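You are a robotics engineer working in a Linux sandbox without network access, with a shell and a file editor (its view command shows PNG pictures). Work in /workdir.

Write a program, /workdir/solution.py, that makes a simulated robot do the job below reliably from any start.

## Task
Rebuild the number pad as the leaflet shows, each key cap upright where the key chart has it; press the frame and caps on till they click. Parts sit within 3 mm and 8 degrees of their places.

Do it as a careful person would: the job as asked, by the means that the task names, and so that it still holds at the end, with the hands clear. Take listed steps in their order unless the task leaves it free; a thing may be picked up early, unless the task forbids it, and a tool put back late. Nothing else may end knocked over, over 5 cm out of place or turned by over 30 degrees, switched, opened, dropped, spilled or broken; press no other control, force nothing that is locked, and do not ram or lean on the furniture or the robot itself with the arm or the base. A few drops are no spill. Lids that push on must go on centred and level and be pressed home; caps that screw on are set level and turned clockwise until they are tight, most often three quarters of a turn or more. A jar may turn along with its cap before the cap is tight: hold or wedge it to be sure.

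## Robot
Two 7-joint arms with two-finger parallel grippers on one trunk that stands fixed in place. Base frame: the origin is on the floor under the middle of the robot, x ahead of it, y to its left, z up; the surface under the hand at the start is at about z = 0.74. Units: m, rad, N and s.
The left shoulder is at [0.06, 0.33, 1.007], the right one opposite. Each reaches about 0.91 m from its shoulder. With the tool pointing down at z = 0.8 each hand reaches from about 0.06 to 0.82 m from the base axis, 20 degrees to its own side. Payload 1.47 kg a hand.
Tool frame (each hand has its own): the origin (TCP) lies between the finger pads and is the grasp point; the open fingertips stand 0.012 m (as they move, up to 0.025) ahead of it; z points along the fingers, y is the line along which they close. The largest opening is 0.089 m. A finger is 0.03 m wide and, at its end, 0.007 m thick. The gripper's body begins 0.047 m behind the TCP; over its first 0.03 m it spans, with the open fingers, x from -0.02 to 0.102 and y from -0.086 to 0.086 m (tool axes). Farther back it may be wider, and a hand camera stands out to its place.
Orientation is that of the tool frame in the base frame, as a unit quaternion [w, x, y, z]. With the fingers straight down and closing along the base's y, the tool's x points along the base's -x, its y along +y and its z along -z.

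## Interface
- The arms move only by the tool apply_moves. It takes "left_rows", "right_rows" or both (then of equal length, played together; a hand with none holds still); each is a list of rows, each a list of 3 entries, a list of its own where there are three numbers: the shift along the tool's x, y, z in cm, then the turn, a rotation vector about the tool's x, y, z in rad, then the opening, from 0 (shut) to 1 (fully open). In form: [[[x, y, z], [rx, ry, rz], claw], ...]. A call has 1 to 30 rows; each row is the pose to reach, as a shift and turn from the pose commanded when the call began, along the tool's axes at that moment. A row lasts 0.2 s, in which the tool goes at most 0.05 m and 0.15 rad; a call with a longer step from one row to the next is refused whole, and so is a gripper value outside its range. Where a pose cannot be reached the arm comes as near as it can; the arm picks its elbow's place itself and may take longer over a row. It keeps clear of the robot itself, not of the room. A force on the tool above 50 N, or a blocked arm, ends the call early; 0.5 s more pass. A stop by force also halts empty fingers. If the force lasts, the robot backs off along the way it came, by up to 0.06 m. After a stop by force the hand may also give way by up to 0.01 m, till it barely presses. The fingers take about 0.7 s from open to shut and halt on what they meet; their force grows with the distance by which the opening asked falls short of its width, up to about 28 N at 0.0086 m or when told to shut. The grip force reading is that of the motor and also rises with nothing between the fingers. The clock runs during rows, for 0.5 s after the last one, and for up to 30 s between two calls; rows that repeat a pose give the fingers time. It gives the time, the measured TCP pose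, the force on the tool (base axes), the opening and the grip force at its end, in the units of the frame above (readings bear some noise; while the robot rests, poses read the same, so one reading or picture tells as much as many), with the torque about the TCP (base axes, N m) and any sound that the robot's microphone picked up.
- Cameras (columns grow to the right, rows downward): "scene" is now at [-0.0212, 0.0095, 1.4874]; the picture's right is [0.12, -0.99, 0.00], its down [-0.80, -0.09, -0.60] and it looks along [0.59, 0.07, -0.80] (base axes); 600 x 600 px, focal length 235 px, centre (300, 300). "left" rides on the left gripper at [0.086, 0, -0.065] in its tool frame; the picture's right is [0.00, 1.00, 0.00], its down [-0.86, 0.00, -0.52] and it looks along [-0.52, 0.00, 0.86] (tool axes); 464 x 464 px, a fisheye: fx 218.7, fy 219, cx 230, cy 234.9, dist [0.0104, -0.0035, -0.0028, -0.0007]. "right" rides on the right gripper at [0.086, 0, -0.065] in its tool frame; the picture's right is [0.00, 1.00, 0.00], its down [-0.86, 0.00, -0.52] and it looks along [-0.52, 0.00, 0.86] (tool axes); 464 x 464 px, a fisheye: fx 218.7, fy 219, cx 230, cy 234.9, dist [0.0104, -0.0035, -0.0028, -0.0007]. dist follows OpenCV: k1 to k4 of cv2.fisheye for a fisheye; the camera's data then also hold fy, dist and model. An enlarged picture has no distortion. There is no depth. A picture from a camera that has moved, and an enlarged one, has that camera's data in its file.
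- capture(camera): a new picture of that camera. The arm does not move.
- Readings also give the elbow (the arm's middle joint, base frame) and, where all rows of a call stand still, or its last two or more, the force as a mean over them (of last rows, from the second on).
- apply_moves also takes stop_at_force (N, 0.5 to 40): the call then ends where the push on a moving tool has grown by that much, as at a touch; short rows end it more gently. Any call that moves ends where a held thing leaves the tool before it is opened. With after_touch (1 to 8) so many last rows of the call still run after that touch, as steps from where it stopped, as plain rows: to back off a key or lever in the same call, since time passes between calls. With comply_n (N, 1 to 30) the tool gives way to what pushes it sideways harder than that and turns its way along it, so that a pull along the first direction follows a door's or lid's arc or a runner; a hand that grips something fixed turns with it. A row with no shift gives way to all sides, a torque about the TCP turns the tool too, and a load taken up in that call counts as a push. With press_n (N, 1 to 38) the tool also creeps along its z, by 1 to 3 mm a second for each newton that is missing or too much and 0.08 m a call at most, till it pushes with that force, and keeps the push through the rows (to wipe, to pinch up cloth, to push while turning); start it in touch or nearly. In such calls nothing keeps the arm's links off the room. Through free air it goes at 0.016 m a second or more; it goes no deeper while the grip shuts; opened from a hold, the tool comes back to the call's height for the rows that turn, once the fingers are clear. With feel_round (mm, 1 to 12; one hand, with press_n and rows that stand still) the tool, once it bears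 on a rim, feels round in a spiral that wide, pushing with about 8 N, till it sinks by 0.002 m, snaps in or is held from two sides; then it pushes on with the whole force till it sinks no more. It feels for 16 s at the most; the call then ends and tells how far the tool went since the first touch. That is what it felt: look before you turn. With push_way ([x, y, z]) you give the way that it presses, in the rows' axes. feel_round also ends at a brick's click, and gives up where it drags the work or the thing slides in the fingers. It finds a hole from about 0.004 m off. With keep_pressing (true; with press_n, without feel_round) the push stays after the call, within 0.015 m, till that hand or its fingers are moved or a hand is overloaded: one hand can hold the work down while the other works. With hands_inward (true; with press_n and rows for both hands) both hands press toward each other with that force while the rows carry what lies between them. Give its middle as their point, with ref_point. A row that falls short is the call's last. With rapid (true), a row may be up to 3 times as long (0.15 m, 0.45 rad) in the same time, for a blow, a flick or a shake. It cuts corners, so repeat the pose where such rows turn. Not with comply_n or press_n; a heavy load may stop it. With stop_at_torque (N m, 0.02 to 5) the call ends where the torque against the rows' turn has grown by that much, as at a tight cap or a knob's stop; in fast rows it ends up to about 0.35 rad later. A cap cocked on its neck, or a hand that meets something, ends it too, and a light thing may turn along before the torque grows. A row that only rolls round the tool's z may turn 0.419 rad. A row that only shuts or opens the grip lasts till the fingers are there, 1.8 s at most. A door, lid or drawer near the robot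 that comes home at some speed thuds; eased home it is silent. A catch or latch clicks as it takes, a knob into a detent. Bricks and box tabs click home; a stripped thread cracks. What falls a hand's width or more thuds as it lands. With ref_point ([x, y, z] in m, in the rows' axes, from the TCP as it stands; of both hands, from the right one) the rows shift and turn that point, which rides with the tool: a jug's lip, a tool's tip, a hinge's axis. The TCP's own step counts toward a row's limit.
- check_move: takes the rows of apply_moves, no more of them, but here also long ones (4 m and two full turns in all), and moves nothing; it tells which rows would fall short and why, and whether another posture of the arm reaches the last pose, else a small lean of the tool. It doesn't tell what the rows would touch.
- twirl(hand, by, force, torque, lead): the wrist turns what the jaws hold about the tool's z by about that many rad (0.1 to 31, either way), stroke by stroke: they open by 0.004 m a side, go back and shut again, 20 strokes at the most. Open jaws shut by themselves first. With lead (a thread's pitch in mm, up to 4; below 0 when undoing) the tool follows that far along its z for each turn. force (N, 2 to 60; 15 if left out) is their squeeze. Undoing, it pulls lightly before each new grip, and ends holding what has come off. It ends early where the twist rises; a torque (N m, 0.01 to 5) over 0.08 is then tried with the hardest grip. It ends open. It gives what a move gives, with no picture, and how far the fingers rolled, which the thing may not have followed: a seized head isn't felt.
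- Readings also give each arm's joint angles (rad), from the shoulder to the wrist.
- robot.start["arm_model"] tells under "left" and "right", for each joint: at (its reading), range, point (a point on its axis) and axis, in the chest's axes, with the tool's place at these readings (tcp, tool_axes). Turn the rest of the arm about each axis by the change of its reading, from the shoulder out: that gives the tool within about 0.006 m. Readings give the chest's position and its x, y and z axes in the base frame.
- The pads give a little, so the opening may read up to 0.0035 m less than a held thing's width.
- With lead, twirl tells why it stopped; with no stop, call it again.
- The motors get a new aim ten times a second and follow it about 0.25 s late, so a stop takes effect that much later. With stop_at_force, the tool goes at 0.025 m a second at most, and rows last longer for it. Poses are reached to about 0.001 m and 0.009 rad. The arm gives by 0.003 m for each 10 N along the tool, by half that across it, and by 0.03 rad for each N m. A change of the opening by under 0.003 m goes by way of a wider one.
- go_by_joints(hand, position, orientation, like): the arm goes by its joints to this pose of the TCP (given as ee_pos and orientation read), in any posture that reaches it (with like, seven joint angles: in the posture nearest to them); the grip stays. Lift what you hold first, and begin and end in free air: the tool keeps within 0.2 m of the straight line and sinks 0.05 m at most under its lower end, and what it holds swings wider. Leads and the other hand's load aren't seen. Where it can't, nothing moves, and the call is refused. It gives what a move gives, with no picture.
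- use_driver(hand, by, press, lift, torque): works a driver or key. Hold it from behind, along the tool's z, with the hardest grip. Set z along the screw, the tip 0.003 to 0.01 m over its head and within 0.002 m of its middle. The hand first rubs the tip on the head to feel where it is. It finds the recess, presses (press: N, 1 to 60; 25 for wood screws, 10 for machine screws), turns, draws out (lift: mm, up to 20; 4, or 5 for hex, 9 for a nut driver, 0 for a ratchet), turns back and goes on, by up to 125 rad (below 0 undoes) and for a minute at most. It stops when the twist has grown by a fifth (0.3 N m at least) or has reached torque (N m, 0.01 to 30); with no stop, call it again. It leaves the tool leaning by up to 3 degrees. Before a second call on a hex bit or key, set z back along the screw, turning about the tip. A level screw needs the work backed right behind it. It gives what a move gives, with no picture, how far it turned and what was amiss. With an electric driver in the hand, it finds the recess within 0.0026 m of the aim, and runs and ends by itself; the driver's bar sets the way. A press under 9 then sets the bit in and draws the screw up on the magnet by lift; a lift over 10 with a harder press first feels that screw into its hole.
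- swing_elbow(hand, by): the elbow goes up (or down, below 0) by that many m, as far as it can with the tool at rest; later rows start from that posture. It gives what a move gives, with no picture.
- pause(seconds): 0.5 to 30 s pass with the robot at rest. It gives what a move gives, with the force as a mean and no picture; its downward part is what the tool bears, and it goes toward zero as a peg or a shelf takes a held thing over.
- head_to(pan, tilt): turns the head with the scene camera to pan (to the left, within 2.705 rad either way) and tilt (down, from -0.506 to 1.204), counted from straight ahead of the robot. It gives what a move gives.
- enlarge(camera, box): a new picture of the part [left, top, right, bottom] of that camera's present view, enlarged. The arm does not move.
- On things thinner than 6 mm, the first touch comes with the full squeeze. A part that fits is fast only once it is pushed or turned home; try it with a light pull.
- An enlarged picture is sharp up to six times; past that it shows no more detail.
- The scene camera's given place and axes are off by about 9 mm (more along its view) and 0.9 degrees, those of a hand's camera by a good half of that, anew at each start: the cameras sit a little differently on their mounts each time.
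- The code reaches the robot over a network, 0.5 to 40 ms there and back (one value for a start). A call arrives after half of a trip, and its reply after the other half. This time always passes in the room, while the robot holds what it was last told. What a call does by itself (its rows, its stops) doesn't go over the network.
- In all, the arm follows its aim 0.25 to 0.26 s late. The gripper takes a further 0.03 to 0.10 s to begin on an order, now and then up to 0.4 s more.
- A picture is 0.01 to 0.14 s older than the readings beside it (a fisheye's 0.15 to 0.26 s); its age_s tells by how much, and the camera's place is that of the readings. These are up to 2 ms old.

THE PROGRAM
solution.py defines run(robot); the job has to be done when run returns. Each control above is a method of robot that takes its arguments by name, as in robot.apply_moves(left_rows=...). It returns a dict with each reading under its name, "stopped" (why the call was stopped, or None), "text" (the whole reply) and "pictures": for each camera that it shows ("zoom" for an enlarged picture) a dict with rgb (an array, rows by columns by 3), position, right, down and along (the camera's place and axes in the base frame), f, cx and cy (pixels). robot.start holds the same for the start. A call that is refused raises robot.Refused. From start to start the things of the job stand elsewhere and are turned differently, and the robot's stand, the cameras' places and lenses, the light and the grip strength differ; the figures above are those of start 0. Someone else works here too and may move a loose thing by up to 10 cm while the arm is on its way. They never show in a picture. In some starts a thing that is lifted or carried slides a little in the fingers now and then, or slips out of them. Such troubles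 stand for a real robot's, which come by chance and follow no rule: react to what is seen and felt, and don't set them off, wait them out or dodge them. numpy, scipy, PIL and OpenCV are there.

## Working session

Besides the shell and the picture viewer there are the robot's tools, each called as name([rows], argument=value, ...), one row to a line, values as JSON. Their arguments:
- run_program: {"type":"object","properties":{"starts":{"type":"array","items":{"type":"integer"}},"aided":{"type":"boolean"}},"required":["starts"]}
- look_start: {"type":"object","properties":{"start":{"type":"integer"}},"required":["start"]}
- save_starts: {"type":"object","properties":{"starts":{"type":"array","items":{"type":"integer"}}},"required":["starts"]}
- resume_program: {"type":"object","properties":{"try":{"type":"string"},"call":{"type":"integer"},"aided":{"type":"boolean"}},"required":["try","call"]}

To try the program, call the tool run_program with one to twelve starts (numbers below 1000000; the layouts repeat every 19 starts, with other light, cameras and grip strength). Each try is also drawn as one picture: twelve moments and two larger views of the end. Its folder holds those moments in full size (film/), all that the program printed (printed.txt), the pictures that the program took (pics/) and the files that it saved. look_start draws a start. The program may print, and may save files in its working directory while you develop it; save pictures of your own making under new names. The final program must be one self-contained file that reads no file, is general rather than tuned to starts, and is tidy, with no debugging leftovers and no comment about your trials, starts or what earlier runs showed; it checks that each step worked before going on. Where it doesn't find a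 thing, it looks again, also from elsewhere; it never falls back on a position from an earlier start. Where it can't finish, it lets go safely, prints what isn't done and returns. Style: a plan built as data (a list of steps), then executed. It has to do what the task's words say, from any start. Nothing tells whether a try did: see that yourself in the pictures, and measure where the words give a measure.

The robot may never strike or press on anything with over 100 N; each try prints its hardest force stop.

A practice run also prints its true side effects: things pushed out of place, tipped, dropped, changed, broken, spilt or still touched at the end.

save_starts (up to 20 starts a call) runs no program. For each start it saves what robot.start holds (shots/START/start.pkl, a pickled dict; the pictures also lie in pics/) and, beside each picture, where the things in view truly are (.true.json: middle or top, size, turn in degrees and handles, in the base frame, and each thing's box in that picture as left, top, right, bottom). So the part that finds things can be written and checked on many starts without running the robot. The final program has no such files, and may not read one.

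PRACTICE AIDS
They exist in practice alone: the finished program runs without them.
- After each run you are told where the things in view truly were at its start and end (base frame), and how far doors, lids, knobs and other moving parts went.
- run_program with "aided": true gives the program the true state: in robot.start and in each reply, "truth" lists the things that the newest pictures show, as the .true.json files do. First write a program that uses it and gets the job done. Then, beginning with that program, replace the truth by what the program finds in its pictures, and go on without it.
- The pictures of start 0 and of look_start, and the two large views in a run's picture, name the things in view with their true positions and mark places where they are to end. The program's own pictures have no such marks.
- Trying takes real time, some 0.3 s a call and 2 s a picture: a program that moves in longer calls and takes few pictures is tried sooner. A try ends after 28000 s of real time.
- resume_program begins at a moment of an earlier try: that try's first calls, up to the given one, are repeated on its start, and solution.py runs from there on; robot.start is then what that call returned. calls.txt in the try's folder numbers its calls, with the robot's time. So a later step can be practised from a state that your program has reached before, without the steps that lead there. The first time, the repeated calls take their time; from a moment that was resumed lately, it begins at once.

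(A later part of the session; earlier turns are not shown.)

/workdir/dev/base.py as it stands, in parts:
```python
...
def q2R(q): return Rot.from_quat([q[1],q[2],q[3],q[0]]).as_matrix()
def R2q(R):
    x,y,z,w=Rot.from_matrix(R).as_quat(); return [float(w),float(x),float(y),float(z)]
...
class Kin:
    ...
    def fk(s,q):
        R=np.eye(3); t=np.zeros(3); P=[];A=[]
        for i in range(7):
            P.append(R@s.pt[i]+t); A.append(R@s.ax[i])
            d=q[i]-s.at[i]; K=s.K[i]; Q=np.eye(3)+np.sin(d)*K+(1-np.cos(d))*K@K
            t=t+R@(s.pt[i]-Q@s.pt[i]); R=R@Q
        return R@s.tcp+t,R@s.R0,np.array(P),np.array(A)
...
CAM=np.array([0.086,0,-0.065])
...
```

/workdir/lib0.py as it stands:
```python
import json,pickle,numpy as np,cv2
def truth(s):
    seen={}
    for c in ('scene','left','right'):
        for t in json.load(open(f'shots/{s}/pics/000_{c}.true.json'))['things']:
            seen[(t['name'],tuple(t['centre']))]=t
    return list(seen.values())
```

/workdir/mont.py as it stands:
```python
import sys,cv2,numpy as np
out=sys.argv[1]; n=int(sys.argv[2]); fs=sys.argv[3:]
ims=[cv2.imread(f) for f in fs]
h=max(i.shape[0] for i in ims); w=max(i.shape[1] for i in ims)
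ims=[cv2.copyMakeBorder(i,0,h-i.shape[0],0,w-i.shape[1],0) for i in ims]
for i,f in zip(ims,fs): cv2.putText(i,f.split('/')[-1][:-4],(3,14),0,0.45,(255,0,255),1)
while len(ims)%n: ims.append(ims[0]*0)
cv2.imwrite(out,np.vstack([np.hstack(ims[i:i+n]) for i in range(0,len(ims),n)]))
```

View /workdir/pics/a.png

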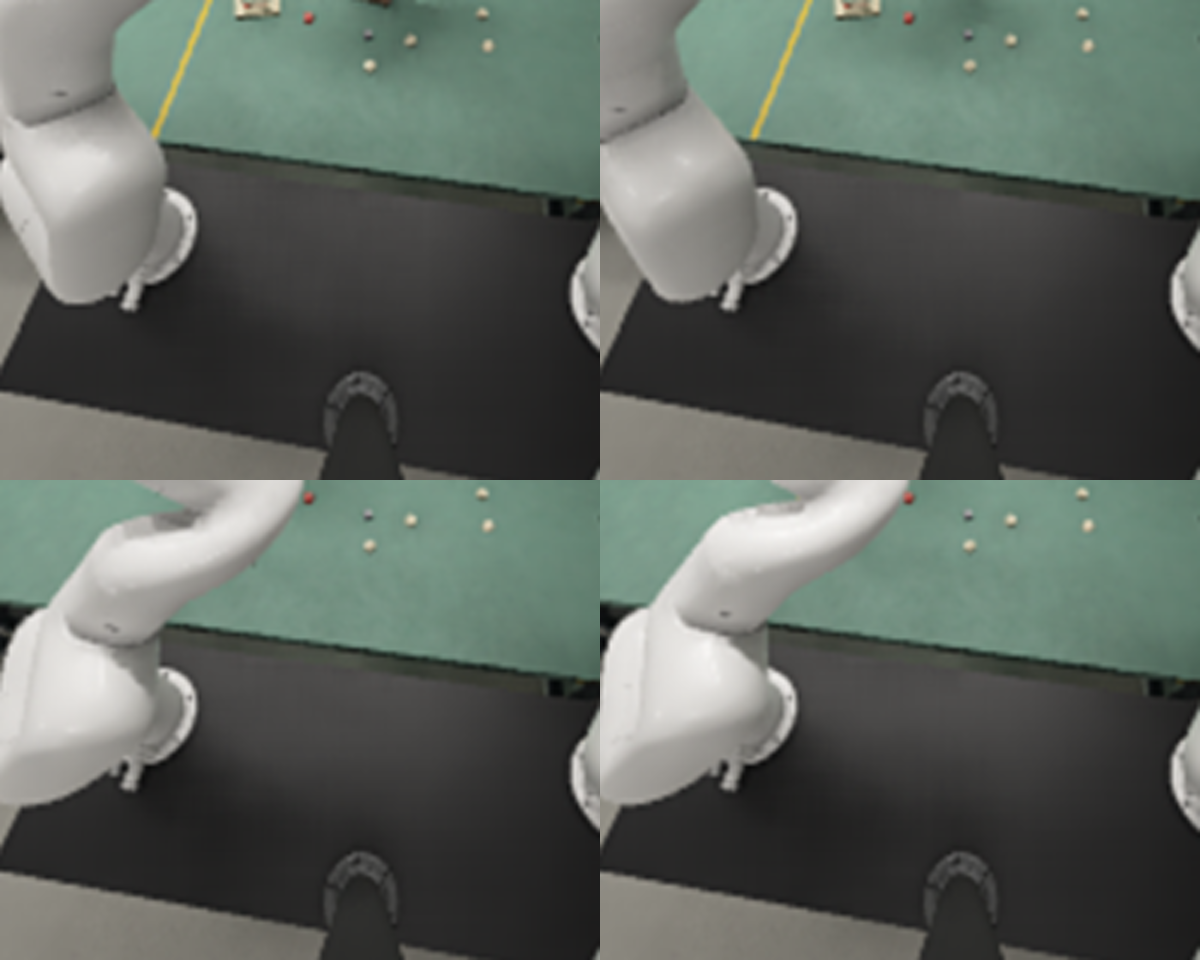

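View /workdir/pics/b.png

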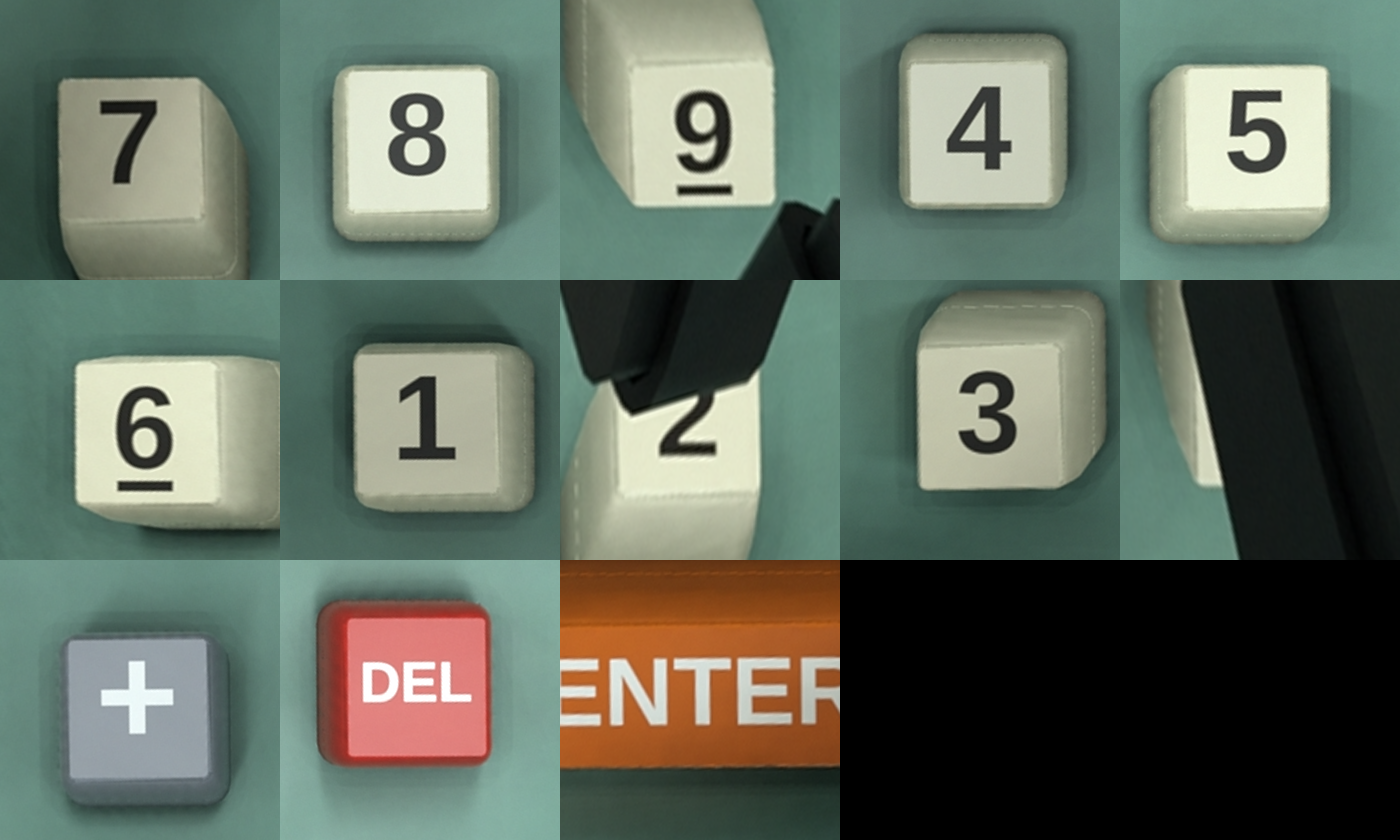

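```bash
cd /workdir; python3 - <<'E'
import cv2,glob,numpy as np,pickle,json
fs=sorted(glob.glob('runs/010_start0/film/*'))
print(cv2.imread(fs[0]).shape)
ims=[cv2.resize(cv2.imread(f)[100:260,120:320],None,fx=3,fy=3,interpolation=cv2.INTER_CUBIC) for f in fs[0:4]]
cv2.imwrite('pics/a.png',np.vstack([np.hstack(ims[:2]),np.hstack(ims[2:])]))
E
ls runs/010_start0/pics/*true* 2>/dev/null; cat runs/010_start0/pics/005_zoom.json; fc-list | grep -i -E "liberation|arial|dejavu" | head
```

```text
(400, 640, 3)
{"position": [0.5462, -0.0205, 0.9144], "right": [0.0263, 0.9997, 0.0041], "down": [0.8555, -0.0245, 0.5173], "along": [0.5172, -0.0101, -0.8558], "f": 1132.2, "cx": 620.9, "cy": 293.2, "age_s": 0.219}bash: fc-list: command not found
```

View /workdir/pics/a.png

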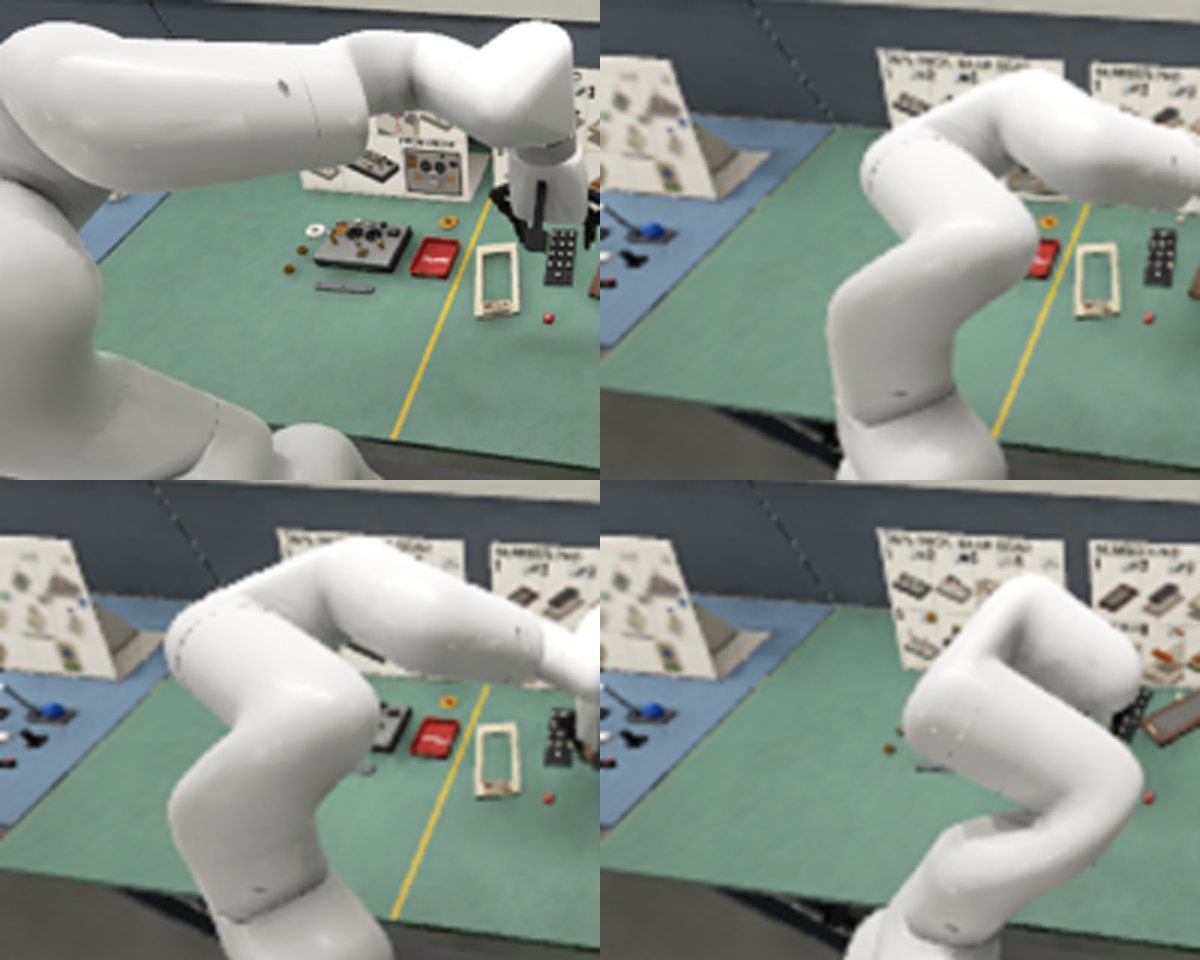

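```bash
cd /workdir; python3 - <<'E'
exec(open('dev/base.py').read())
from lib0 import truth
S=pickle.load(open('shots/0/start.pkl','rb'))
k=Kin(S,'left')
a=np.array([0.618,0.838,0.037,1.15,-0.03,1.157,-2.601]); b=np.array([1.197,0.74,-1.26,2.089,0.869,0.995,2.876])
for t in np.linspace(0,1,9):
    p,R,P,A=k.fk(a+(b-a)*t); print(p,R[:,2])
for h in ('left','right'):
    m=S['arm_model'][h]
    for key in m: print(h,key,np.array(m[key]).round(3).tolist())
for s in range(19):
    S=pickle.load(open(f'shots/{s}/start.pkl','rb'))
    print(s,S['left_ee_pos'],S['right_ee_pos'],S['left_orientation'],S['right_elbow'],S['chest position'],S['right_joint angles'])
print(S.keys())
E
python3 mont.py pics/a.png 5 $(for s in 1 2 3 4 5 6 7 8 9 10 11 12 13 14 17; do echo shots/$s/pics/000_left.png; done); python3 -c "
import cv2;i=cv2.imread('/workdir/pics/a.png');cv2.imwrite('/workdir/pics/a.png',cv2.resize(i,None,fx=.8,fy=.8,interpolation=cv2.INTER_AREA))"
```

```text
[ 0.5995 -0.0721  0.8492] [-0.0023  0.0017 -1.    ]
[ 0.5887 -0.0335  0.8133] [-0.0584  0.0609 -0.9964]
[0.5815 0.0115 0.7883] [-0.1038  0.1015 -0.9894]
[0.5766 0.0603 0.7741] [-0.1359  0.1219 -0.9832]
[0.573  0.1107 0.7698] [-0.1514  0.1229 -0.9808]
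[0.5695 0.1612 0.7741] [-0.1476  0.107  -0.9832]
[0.5649 0.2105 0.7853] [-0.1218  0.0782 -0.9895]
[0.558  0.258  0.8015] [-0.073   0.0415 -0.9965]
[0.5482 0.303  0.8208] [-0.0018  0.002  -1.    ]
left at [1.208, -0.219, -0.685, 2.103, -0.147, 1.213, -2.554]
left range [[-3.054, 3.054], [-2.025, 2.059], [-3.054, 3.054], [-0.052, 3.159], [-3.054, 3.054], [-1.658, 3.107], [-3.054, 3.054]]
left point [[0.06, 0.33, 0.0], [0.06, 0.33, 0.0], [0.037, 0.39, 0.286], [0.082, 0.364, 0.295], [0.378, 0.181, 0.247], [0.378, 0.181, 0.247], [0.442, 0.139, 0.15]]
left axis [[0.0, 0.0, -1.0], [0.935, 0.354, 0.0], [0.077, -0.203, -0.976], [0.505, 0.852, -0.137], [-0.78, 0.519, 0.35], [0.554, 0.832, -0.0], [-0.0, 0.0, 1.0]]Traceback (most recent call last):
  File "<stdin>", line 10, in <module>
numpy._core._exceptions._UFuncOutputCastingError: Cannot cast ufunc 'multiply' output from dtype('float64') to dtype('bool') with casting rule 'same_kind'
```

View /workdir/pics/a.png

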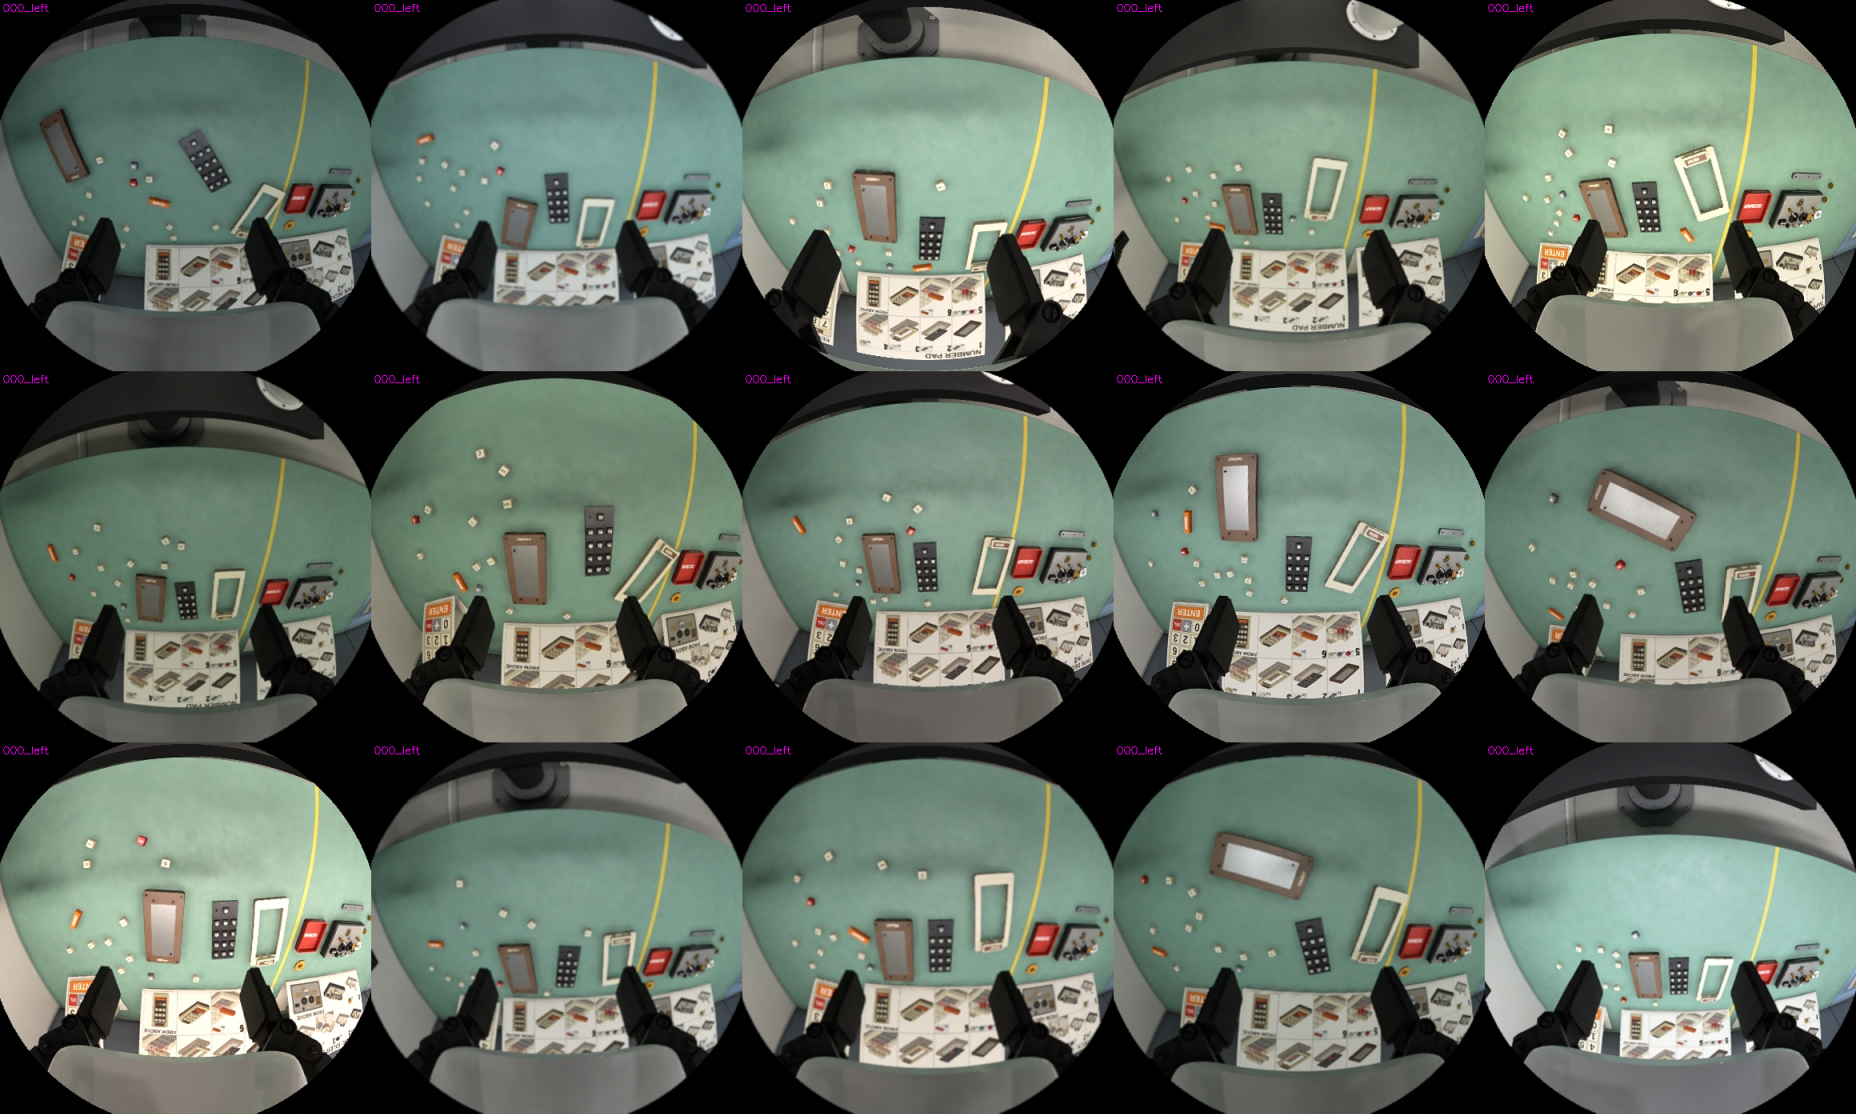

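```bash
cd /workdir; python3 - <<'E'
exec(open('dev/base.py').read())
S=pickle.load(open('shots/0/start.pkl','rb'))
print(S.keys()); print(S['arm_model']['left'].keys())
for s in range(19):
    S=pickle.load(open(f'shots/{s}/start.pkl','rb'))
    print(s,S['left_ee_pos'],S['right_ee_pos'],S['left_orientation'],S['right_elbow'],S['chest position'])
    for h in ('left','right'):
        c=S['pictures'][h]; R=q2R(S[h+'_orientation']); p=np.array(S[h+'_ee_pos'])
        print('     ',h,R.T@(c['position']-p),R.T@c['along'],R.T@c['right'],c['f'],c.get('model'),c['rgb'].shape,c['cx'],c['cy'])
E
```

```text
dict_keys(['stopped', 'text', 'time', 'left_ee_pos', 'left_orientation', 'left_wrist_force', 'left_torque', 'left_finger_gap', 'left_gripper_force', 'left_joint angles', 'left_elbow', 'right_ee_pos', 'right_orientation', 'right_wrist_force', 'right_torque', 'right_finger_gap', 'right_gripper_force', 'right_joint angles', 'right_elbow', 'chest position', 'chest axes', 'head pan, tilt', 'pictures', 'arm_model'])
dict_keys(['at', 'range', 'point', 'axis', 'slides', 'tcp', 'tool_axes'])
0 [0.4415, 0.1389, 1.007] [0.4331, -0.244, 1.0739] [0.0, 0.0, 1.0, 0.0] [0.0229, -0.3671, 1.3031] [0.0001, -0.0001, 1.007]
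      left [ 0.0862  0.0009 -0.0654] [-0.516  -0.0003  0.8566] [-0.0006  1.     -0.0001] 218.7 fisheye (464, 464, 3) 230.0 234.9
      right [ 0.0866 -0.0002 -0.0635] [-0.5162  0.0001  0.8565] [ 0.      1.     -0.0003] 218.7 fisheye (464, 464, 3) 230.0 234.9
1 [0.4529, 0.0953, 1.0528] [0.4673, -0.2742, 1.0273] [0.0, 0.0, 1.0, 0.0] [0.0491, -0.3639, 1.3028] [0.0001, 0.0, 1.007]
      left [ 0.0863 -0.0008 -0.0654] [-0.5159  0.0009  0.8566] [ 0.0016  1.     -0.0001] 218.7 fisheye (464, 464, 3) 230.0 234.9
      right [ 0.0861  0.0003 -0.0637] [-0.5156  0.0008  0.8568] [ 0.0012  1.     -0.0001] 218.7 fisheye (464, 464, 3) 230.0 234.9
2 [0.3868, 0.0613, 1.0526] [0.4512, -0.4128, 1.0397] [0.0, 0.0, 1.0, 0.0] [0.0558, -0.2493, 1.2943] [0.0001, -0.0001, 1.0069]
      left [ 0.0866 -0.0007 -0.0656] [-0.517  -0.0004  0.856 ] [-0.0007  1.      0.    ] 218.7 fisheye (464, 464, 3) 230.0 234.9
      right [ 0.0861 -0.0001 -0.0637] [-0.5171 -0.0002  0.8559] [-0.0004  1.     -0.0001] 218.7 fisheye (464, 464, 3) 230.0 234.9
3 [0.4368, 0.1536, 0.9983] [0.4709, -0.1767, 0.991] [0.0, 0.0, 1.0, 0.0] [0.0944, -0.3604, 1.3008] [0.0001, -0.0002, 1.007]
      left [ 0.0866  0.0007 -0.0658] [-0.5176  0.0006  0.8557] [-0.0001  1.     -0.0008] 218.7 fisheye (464, 464, 3) 230.0 234.9
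      right [ 0.0868 -0.0004 -0.0635] [-0.5177  0.0006  0.8556] [-0.0001  1.     -0.0008] 218.7 fisheye (464, 464, 3) 230.0 234.9
4 [0.3562, 0.1627, 1.0889] [0.5047, -0.2956, 0.9929] [0.0, 0.0, 1.0, 0.0] [0.1003, -0.4169, 1.29] [0.0001, -0.0, 1.0069]
      left [ 0.0868 -0.0007 -0.0657] [-0.5158  0.0016  0.8567] [ 0.0018  1.     -0.0008] 218.7 fisheye (464, 464, 3) 230.0 234.9
      right [ 0.086   0.0001 -0.0635] [-0.5163  0.0015  0.8564] [ 0.0021  1.     -0.0004] 218.7 fisheye (464, 464, 3) 230.0 234.9
5 [0.4104, 0.2139, 1.0199] [0.4768, -0.2636, 1.0098] [0.0, 0.0, 1.0, 0.0] [0.0626, -0.3567, 1.304] [0.0001, -0.0, 1.0071]
      left [ 0.0855 -0.0008 -0.0661] [-0.5182  0.0013  0.8553] [ 0.0007  1.     -0.0011] 218.7 fisheye (464, 464, 3) 230.0 234.9
      right [ 0.0864  0.0007 -0.0632] [-0.518   0.0019  0.8553] [ 0.001   1.     -0.0015] 218.7 fisheye (464, 464, 3) 230.0 234.9
6 [0.3747, 0.1141, 1.0667] [0.392, -0.2462, 1.0861] [0.0, 0.0, 1.0, 0.0] [0.0049, -0.419, 1.2831] [0.0, 0.0001, 1.007]
      left [ 0.086  -0.0008 -0.0658] [-0.5167  0.0011  0.8561] [ 0.0007  1.     -0.0009] 218.7 fisheye (464, 464, 3) 230.0 234.9
      right [ 0.0862  0.0004 -0.0634] [-0.5171  0.0009  0.8559] [ 0.0007  1.     -0.0006] 218.7 fisheye (464, 464, 3) 230.0 234.9
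7 [0.4609, 0.0406, 0.9984] [0.4024, -0.2936, 1.0475] [0.0, 0.0, 1.0, 0.0] [-0.0064, -0.4093, 1.2858] [-0.0001, 0.0, 1.0069]
      left [ 0.0868  0.0001 -0.0655] [-0.5159  0.      0.8566] [-0.0001  1.     -0.0001] 218.7 fisheye (464, 464, 3) 230.0 234.9
      right [ 0.086  -0.0004 -0.0638] [-0.5159 -0.0001  0.8566] [-0.0001  1.      0.    ] 218.7 fisheye (464, 464, 3) 230.0 234.9
8 [0.4311, 0.1681, 1.0676] [0.425, -0.1828, 1.0179] [0.0, 0.0, 1.0, 0.0] [0.0411, -0.369, 1.3024] [-0.0, -0.0, 1.0071]
      left [ 0.0861  0.0008 -0.0658] [-0.5165 -0.0002  0.8563] [-0.0001  1.      0.0002] 218.7 fisheye (464, 464, 3) 230.0 234.9
      right [ 0.0869 -0.0001 -0.0632] [-0.5169 -0.0002  0.8561] [0.0002 1.     0.0003] 218.7 fisheye (464, 464, 3) 230.0 234.9
9 [0.4478, 0.1165, 1.0369] [0.4109, -0.2129, 1.0449] [0.0, 0.0, 1.0, 0.0] [0.0332, -0.4113, 1.2915] [-0.0002, -0.0, 1.007]
      left [ 0.0856  0.0002 -0.0654] [-0.5168  0.0012  0.8561] [ 0.0013  1.     -0.0007] 218.7 fisheye (464, 464, 3) 230.0 234.9
      right [ 0.0863  0.0005 -0.0637] [-0.517   0.0012  0.856 ] [ 0.0013  1.     -0.0006] 218.7 fisheye (464, 464, 3) 230.0 234.9
10 [0.4451, 0.127, 0.9867] [0.3801, -0.2638, 1.0748] [0.0, 0.0, 1.0, 0.0] [-0.0192, -0.1515, 1.23] [-0.0001, -0.0002, 1.0069]
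      left [ 0.0855  0.0003 -0.0658] [-0.5177 -0.0008  0.8556] [0.0011 1.     0.0016] 218.7 fisheye (464, 464, 3) 230.0 234.9
      right [ 0.0864  0.0002 -0.0634] [-0.5178 -0.0009  0.8555] [0.0011 1.     0.0017] 218.7 fisheye (464, 464, 3) 230.0 234.9
11 [0.4535, 0.0912, 1.0229] [0.4585, -0.2473, 1.0115] [0.0, 0.0, 1.0, 0.0] [0.0486, -0.3618, 1.3036] [0.0001, 0.0001, 1.0069]
      left [ 0.0868  0.0005 -0.0655] [-0.5177 -0.0003  0.8555] [-0.0001  1.      0.0003] 218.7 fisheye (464, 464, 3) 230.0 234.9
      right [ 0.0864 -0.0004 -0.0634] [-0.5175 -0.0006  0.8557] [-0.0001  1.      0.0007] 218.7 fisheye (464, 464, 3) 230.0 234.9
12 [0.4424, 0.1352, 1.0355] [0.4748, -0.2225, 0.9836] [0.0, 0.0, 1.0, 0.0] [0.0823, -0.3603, 1.304] [0.0001, 0.0, 1.0071]
      left [ 0.0857 -0.0004 -0.0658] [-0.5163 -0.0012  0.8563] [0.0001 1.     0.0015] 218.7 fisheye (464, 464, 3) 230.0 234.9
      right [ 0.086   0.0007 -0.0631] [-0.5166 -0.0017  0.8563] [-0.0004  1.      0.0016] 218.7 fisheye (464, 464, 3) 230.0 234.9
13 [0.4438, 0.1313, 1.0212] [0.4345, -0.2437, 1.0129] [0.0, 0.0, 1.0, 0.0] [0.0268, -0.3648, 1.3009] [-0.0001, 0.0, 1.0071]
      left [ 0.0868  0.001  -0.0659] [-0.5176  0.0008  0.8556] [ 0.0004  1.     -0.0007] 218.7 fisheye (464, 464, 3) 230.0 234.9
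      right [ 0.0864 -0.0004 -0.0632] [-0.5177  0.0006  0.8556] [ 0.0005  1.     -0.0005] 218.7 fisheye (464, 464, 3) 230.0 234.9
14 [0.4397, 0.1443, 1.0106] [0.4032, -0.2268, 1.0702] [0.0, 0.0, 1.0, 0.0] [-0.0036, -0.3571, 1.2991] [-0.0001, 0.0001, 1.007]
      left [ 0.0869  0.     -0.0656] [-0.5159 -0.0006  0.8566] [0.0012 1.     0.0015] 218.7 fisheye (464, 464, 3) 230.0 234.9
      right [ 0.0861 -0.0006 -0.0637] [-0.5157 -0.0004  0.8568] [0.0014 1.     0.0012] 218.7 fisheye (464, 464, 3) 230.0 234.9
15 [0.4473, 0.1193, 1.0375] [0.4449, -0.3182, 1.0759] [0.0, 0.0, 1.0, 0.0] [0.0429, -0.1928, 1.2719] [-0.0, 0.0001, 1.0069]
      left [ 0.0861 -0.0005 -0.0656] [-0.5186 -0.0001  0.855 ] [0.0001 1.     0.0002] 218.7 fisheye (464, 464, 3) 230.0 234.9
      right [ 0.0861  0.0003 -0.0634] [-0.5187 -0.0003  0.8549] [-0.0005  1.      0.0001] 218.7 fisheye (464, 464, 3) 230.0 234.9
16 [0.3811, 0.0909, 1.0845] [0.3711, -0.2758, 1.0706] [0.0, 0.0, 1.0, 0.0] [-0.0281, -0.1533, 1.229] [-0.0, -0.0, 1.0071]
      left [ 0.0875 -0.0008 -0.0657] [-0.5176  0.0009  0.8556] [ 0.0005  1.     -0.0008] 218.7 fisheye (464, 464, 3) 230.0 234.9
      right [ 0.0858 -0.0006 -0.0631] [-0.5178  0.0006  0.8555] [-0.0013  1.     -0.0013] 218.7 fisheye (464, 464, 3) 230.0 234.9
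17 [0.3834, 0.0795, 1.0584] [0.4797, -0.2971, 1.0271] [0.0, 0.0, 1.0, 0.0] [0.0642, -0.3943, 1.3006] [-0.0001, 0.0, 1.0071]
      left [ 0.0869 -0.0001 -0.0655] [-0.5165 -0.0002  0.8563] [-0.0006  1.     -0.0002] 218.7 fisheye (464, 464, 3) 230.0 234.9
      right [ 0.0862 -0.0007 -0.0636] [-0.5167  0.0002  0.8562] [-0.0006  1.     -0.0006] 218.7 fisheye (464, 464, 3) 230.0 234.9
18 [0.4387, 0.1476, 1.0443] [0.4187, -0.197, 1.0807] [0.0, 0.0, 1.0, 0.0] [0.0284, -0.3654, 1.3024] [-0.0001, -0.0001, 1.0071]
      left [ 0.0865 -0.001  -0.0657] [-0.5176  0.0006  0.8556] [0.0016 1.     0.0003] 218.7 fisheye (464, 464, 3) 230.0 234.9
      right [ 0.0859 -0.0004 -0.0635] [-0.5177  0.0004  0.8555] [0.0016 1.     0.0005] 218.7 fisheye (464, 464, 3) 230.0 234.9
```

```bash
cd /workdir; python3 mont.py pics/a.png 3 shots/3/pics/000_left.png shots/3/pics/000_right.png shots/4/pics/000_left.png runs/010_start0/pics/163_zoom.png runs/010_start0/pics/166_zoom.png runs/010_start0/pics/100_left.png; python3 - <<'E'
exec(open('dev/base.py').read())
D=pickle.load(open('runs/007_start0/cal.pkl','rb'))
print(type(D),len(D)); 
for z in D[:40]:
    if not isinstance(z,dict): print(type(z)); break
    A=np.array([z['right'],z['down'],z['along']]).T
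    M=z['R'].T@A
    print(z.get('name'),z['hand'],z['tcp'],(z['position']-z['tcp']-z['R']@CAM)*1000,M[:,2],R2q(z['R'])[:2],z['box'],z['f'],z['cx'],z['cy'])
E
```

```text
<class 'list'> 38
case left [0.6042 0.0439 0.858 ] [-0.3898  0.5008  0.8155] [-0.5166  0.0003  0.8563] [0.001000178547807598, -0.296052850151049] [np.float64(103.69001136280659), np.float64(107.87480208792175), np.float64(356.7324679743151), np.float64(360.91725869943025)] 309.2 231.4 233.0
board left [0.6209 0.1772 0.8476] [-0.2898  0.3008  0.4155] [-0.5168  0.0004  0.8561] [0.001000178547807598, -0.296052850151049] [np.float64(120.28925861681141), np.float64(125.26872314401767), np.float64(339.17414585086783), np.float64(344.1536103780741)] 385.6 232.5 232.3
frame left [0.5389 0.296  0.8475] [-0.3661  0.439   0.4802] [-0.5152 -0.0005  0.8571] [0.002000354094014735, -0.29605240591418075] [np.float64(103.19645088285482), np.float64(107.89271627615652), np.float64(356.78030966330726), np.float64(361.47657505660897)] 308.4 231.8 232.3
cap left [0.4509 0.0635 0.8137] [-0.2661  0.539   0.6802] [-0.5153 -0.0007  0.857 ] [0.002000354094014735, -0.29605240591418075] [np.float64(191.2110816261685), np.float64(195.71892985419413), np.float64(269.2110816261685), np.float64(273.71892985419413)] 1274.8 230.7 233.0
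cap2 left [ 0.4479 -0.0186  0.8136] [-0.3661  0.839   0.7802] [-0.5153 -0.0006  0.857 ] [0.002000354094014735, -0.29605240591418075] [np.float64(191.33139658025328), np.float64(195.86496949095832), np.float64(269.3313965802533), np.float64(273.8649694909583)] 1274.8 230.0 231.8
case left [0.6147 0.055  0.8679] [-0.2051  0.3845  0.518 ] [-0.5159  0.0007  0.8566] [-0.07301011260094133, -0.6770937839840725] [np.float64(110.39384139408165), np.float64(114.77913338506875), np.float64(350.5566118116203), np.float64(354.9419038026074)] 336.2 230.5 232.0
board left [0.6313 0.1881 0.8581] [0.0807 0.2268 0.3184] [-0.5166  0.0005  0.8563] [-0.07202373573203001, -0.678223511476616] [np.float64(126.31938535461525), np.float64(130.72804371697106), np.float64(333.6791235268696), np.float64(338.08778188922537)] 415.2 231.8 233.2
frame left [0.549  0.3071 0.8577] [0.2052 0.3281 0.5163] [-0.5175  0.0012  0.8557] [-0.0720248528620959, -0.6772336859394296] [np.float64(109.21479800158077), np.float64(114.12409887861203), np.float64(349.82461229695235), np.float64(354.73391317398364)] 334.9 233.0 233.0
cap left [0.4458 0.0776 0.82  ] [-0.0272  0.2168  0.6142] [-0.5176  0.0016  0.8556] [-0.07301876823546476, -0.6781743132006178] [np.float64(191.50811814949017), np.float64(194.31358982646503), np.float64(269.5081181494902), np.float64(272.31358982646503)] 1272.8 228.8 241.3
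cap2 left [ 0.4427 -0.0051  0.8199] [0.1581 0.7357 0.524 ] [-0.5172  0.0009  0.8558] [-0.07296924994036, -0.6787139823219787] [np.float64(191.4616088640277), np.float64(195.2594346302707), np.float64(269.4616088640277), np.float64(273.2594346302707)] 1272.8 228.8 235.2
case left [0.6331 0.031  0.8833] [0.4021 0.5984 0.4163] [-0.5189  0.0012  0.8548] [0.0010000755085514512, 0.9120688637989234] [np.float64(121.68814173451905), np.float64(126.16093529843143), np.float64(340.27583765575486), np.float64(344.74863121966723)] 386.0 229.3 230.5
board left [0.6501 0.1616 0.8732] [-0.0161  0.4872  0.7703] [-0.5169  0.0007  0.856 ] [-0.0009999830004334877, 0.9129844793957743] [np.float64(135.39727811048215), np.float64(142.2768961135842), np.float64(323.6347950050371), np.float64(330.5144130081392)] 472.1 233.2 227.6
frame left [0.5672 0.2824 0.8736] [0.1027 0.5343 0.9134] [-0.5168  0.0011  0.8561] [-0.0009999825004593614, 0.9129840229193971] [np.float64(120.8682688093311), np.float64(125.48786908942903), np.float64(339.41642122174477), np.float64(344.0360215018427)] 386.5 231.5 232.3
cap left [0.4484 0.0536 0.8394] [0.0309 0.4686 0.6   ] [-0.5172  0.0001  0.8558] [0.0, 0.9129849358728362] [np.float64(190.60644405913007), np.float64(195.69336996853502), np.float64(268.60644405913007), np.float64(273.693369968535)] 1272.8 234.1 233.0
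cap2 left [ 0.4458 -0.0277  0.8394] [0.2309 0.6686 0.5   ] [-0.5174 -0.0002  0.8557] [0.0, 0.9129849358728362] [np.float64(191.5350840347091), np.float64(195.42843440754595), np.float64(269.5350840347091), np.float64(273.428434407546)] 1272.8 228.8 234.9
case left [0.5989 0.0508 0.8662] [0.7307 0.9493 0.6049] [-0.5178  0.0002  0.8555] [0.003001295338468145, 0.9884265981355091] [np.float64(108.59553369541528), np.float64(114.3859879555548), np.float64(349.65358973606425), np.float64(355.44404399620373)] 334.1 233.9 231.8
board left [0.616  0.1837 0.8569] [0.3307 0.8493 0.4049] [-0.5179  0.0002  0.8554] [0.003001295338468145, 0.9884265981355091] [np.float64(125.29710862073415), np.float64(131.11591897906158), np.float64(332.7507481585386), np.float64(338.56955851686604)] 415.4 234.4 232.0
frame left [0.534  0.3028 0.8572] [0.5314 0.8513 0.5482] [-0.5179  0.001   0.8555] [0.002998778246745977, 0.9885972286772571] [np.float64(109.14275598371576), np.float64(114.52445040097824), np.float64(349.11465673537407), np.float64(354.4963511526365)] 336.3 234.0 232.9
cap left [0.4204 0.0603 0.818 ] [0.4224 0.9044 0.55  ] [-0.5182  0.0009  0.8552] [0.001999274395067991, 0.9886411883611216] [np.float64(191.66568341403973), np.float64(196.8605987307182), np.float64(269.66568341403973), np.float64(274.8605987307182)] 1274.8 227.6 225.8
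cap2 left [ 0.4166 -0.0218  0.8182] [0.6224 0.8044 0.65  ] [-0.5182  0.0008  0.8552] [0.001999274395067991, 0.9886411883611216] [np.float64(191.48618416488378), np.float64(195.74209003297156), np.float64(269.48618416488375), np.float64(273.74209003297153)] 1272.8 228.8 233.0
case left [0.6229 0.0603 0.8577] [0.1778 1.1502 0.53  ] [-0.5186 -0.0012  0.855 ] [-0.0009999830004334877, 0.9129844793957743] [np.float64(103.3758923321602), np.float64(109.33413894681094), np.float64(356.05421982886304), np.float64(362.0124664435138)] 309.7 232.5 230.1
board left [0.6399 0.1929 0.8478] [0.6778 1.1502 0.43  ] [-0.5186 -0.0013  0.8551] [-0.0009999830004334877, 0.9129844793957743] [np.float64(120.25854027161755), np.float64(126.1706660029035), np.float64(338.55864147048993), np.float64(344.4707672017759)] 386.7 233.2 230.7
frame left [0.5576 0.3129 0.8475] [0.3778 0.8502 0.63  ] [-0.517  -0.0002  0.856 ] [-0.0009999830004334877, 0.9129844793957743] [np.float64(104.06318136857621), np.float64(109.66769586110499), np.float64(356.79906177598775), np.float64(362.40357626851653)] 309.3 230.7 229.1
cap left [0.4385 0.0533 0.8137] [0.1778 0.8502 0.73  ] [-0.5168 -0.0002  0.8561] [-0.0009999830004334877, 0.9129844793957743] [np.float64(191.59748519692383), np.float64(196.49972819172615), np.float64(269.5974851969238), np.float64(274.49972819172615)] 1272.8 228.0 228.4
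cap2 left [ 0.4355 -0.0291  0.814 ] [0.2778 1.0502 0.63  ] [-0.5168 -0.0001  0.8561] [-0.0009999830004334877, 0.9129844793957743] [np.float64(191.21056631248956), np.float64(195.90376648699586), np.float64(269.21056631248956), np.float64(273.9037664869959)] 1274.8 230.7 231.8
case left [0.6158 0.0318 0.9045] [0.0135 0.9676 0.8462] [-0.5165 -0.0009  0.8563] [-0.1440786163336667, 0.6693652383834932] [np.float64(129.50792745805308), np.float64(134.63092678744033), np.float64(329.8041466269797), np.float64(334.9271459563669)] 435.6 232.9 232.3
board left [0.6329 0.1633 0.8936] [0.3236 1.2037 0.7535] [-0.5172 -0.0025  0.8558] [-0.14499224312248385, 0.6679642648677189] [np.float64(142.42309088802833), np.float64(147.41710818366406), np.float64(316.0470163700354), np.float64(321.0410336656711)] 523.1 234.1 233.8
frame left [0.5505 0.2822 0.894 ] [-0.0881  1.3382  0.6397] [-0.5175 -0.0004  0.8557] [-0.1449151769885445, 0.6686086441747331] [np.float64(129.42634216973087), np.float64(133.52469804637127), np.float64(330.1948174135307), np.float64(334.2931732901711)] 433.7 232.3 234.5
cap left [0.4465 0.0344 0.8545] [0.1119 1.3382 0.7397] [-0.5178 -0.0001  0.8555] [-0.1449151769885445, 0.6686086441747331] [np.float64(190.0125120264898), np.float64(196.68401093042897), np.float64(268.0125120264898), np.float64(274.68401093042894)] 1272.8 237.9 226.9
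cap2 left [ 0.4431 -0.0474  0.8545] [-0.0881  1.2382  0.7397] [-0.5176 -0.0004  0.8557] [-0.1449151769885445, 0.6686086441747331] [np.float64(190.43386952185972), np.float64(196.9296013079484), np.float64(268.4338695218597), np.float64(274.92960130794836)] 1272.8 235.6 225.8
case left [0.6076 0.0623 0.8572] [0.249  0.8868 0.6   ] [-0.5158 -0.0013  0.8567] [0.0, 0.4789221814677536] [np.float64(102.54468262523295), np.float64(109.37720763498186), np.float64(355.7636560815179), np.float64(362.5961810912668)] 308.2 233.9 229.2
board left [0.625  0.195  0.8476] [0.149  0.7868 0.6   ] [-0.5159 -0.0015  0.8566] [0.0, 0.4789221814677536] [np.float64(119.66689221838486), np.float64(125.99907625217041), np.float64(338.24208809968735), np.float64(344.5742721334729)] 386.2 234.6 230.8
frame left [0.5429 0.3123 0.8472] [-0.085   0.9749  0.6175] [-0.5174 -0.0008  0.8558] [0.0, 0.48011283977757985] [np.float64(102.72473498220523), np.float64(107.04103691844037), np.float64(357.171247598998), np.float64(361.48754953523314)] 306.2 232.0 233.4
cap left [0.4489 0.0529 0.8141] [0.015  1.1749 0.4175] [-0.5176 -0.0006  0.8557] [0.0, 0.48011283977757985] [np.float64(189.62100644240155), np.float64(196.37951850903002), np.float64(267.62100644240155), np.float64(274.37951850903005)] 1272.8 240.1 228.8
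cap2 left [ 0.4462 -0.0294  0.8135] [0.015  0.8749 0.7175] [-0.5175 -0.0006  0.8557] [0.0, 0.48011283977757985] [np.float64(189.48341367664514), np.float64(196.31566407986526), np.float64(267.4834136766451), np.float64(274.31566407986526)] 1272.8 240.9 229.2
frame left [0.5681 0.2896 0.9334] [-0.2041  1.0468  0.5691] [-0.516  -0.0001  0.8567] [-0.21306073096372058, 0.2880821151058757] [np.float64(144.42662926270089), np.float64(148.98538267892678), np.float64(315.9412459252265), np.float64(320.4999993414524)] 531.7 231.4 232.3
cap left [0.4665 0.045  0.8935] [-0.2792  0.8075  0.7777] [-0.5158  0.0003  0.8567] [-0.2140153026412278, 0.2880205942087552] [np.float64(190.00504149208948), np.float64(196.47554631527328), np.float64(268.0050414920895), np.float64(274.4755463152733)] 1272.8 237.9 228.4
cap2 left [ 0.4637 -0.037   0.8926] [-0.2685  0.8304  1.2756] [-0.5159 -0.0009  0.8566] [-0.21299925450391383, 0.2889989885053103] [np.float64(189.8295183522076), np.float64(196.15088379721482), np.float64(267.82951835220763), np.float64(274.1508837972148)] 1274.8 239.0 230.0
```

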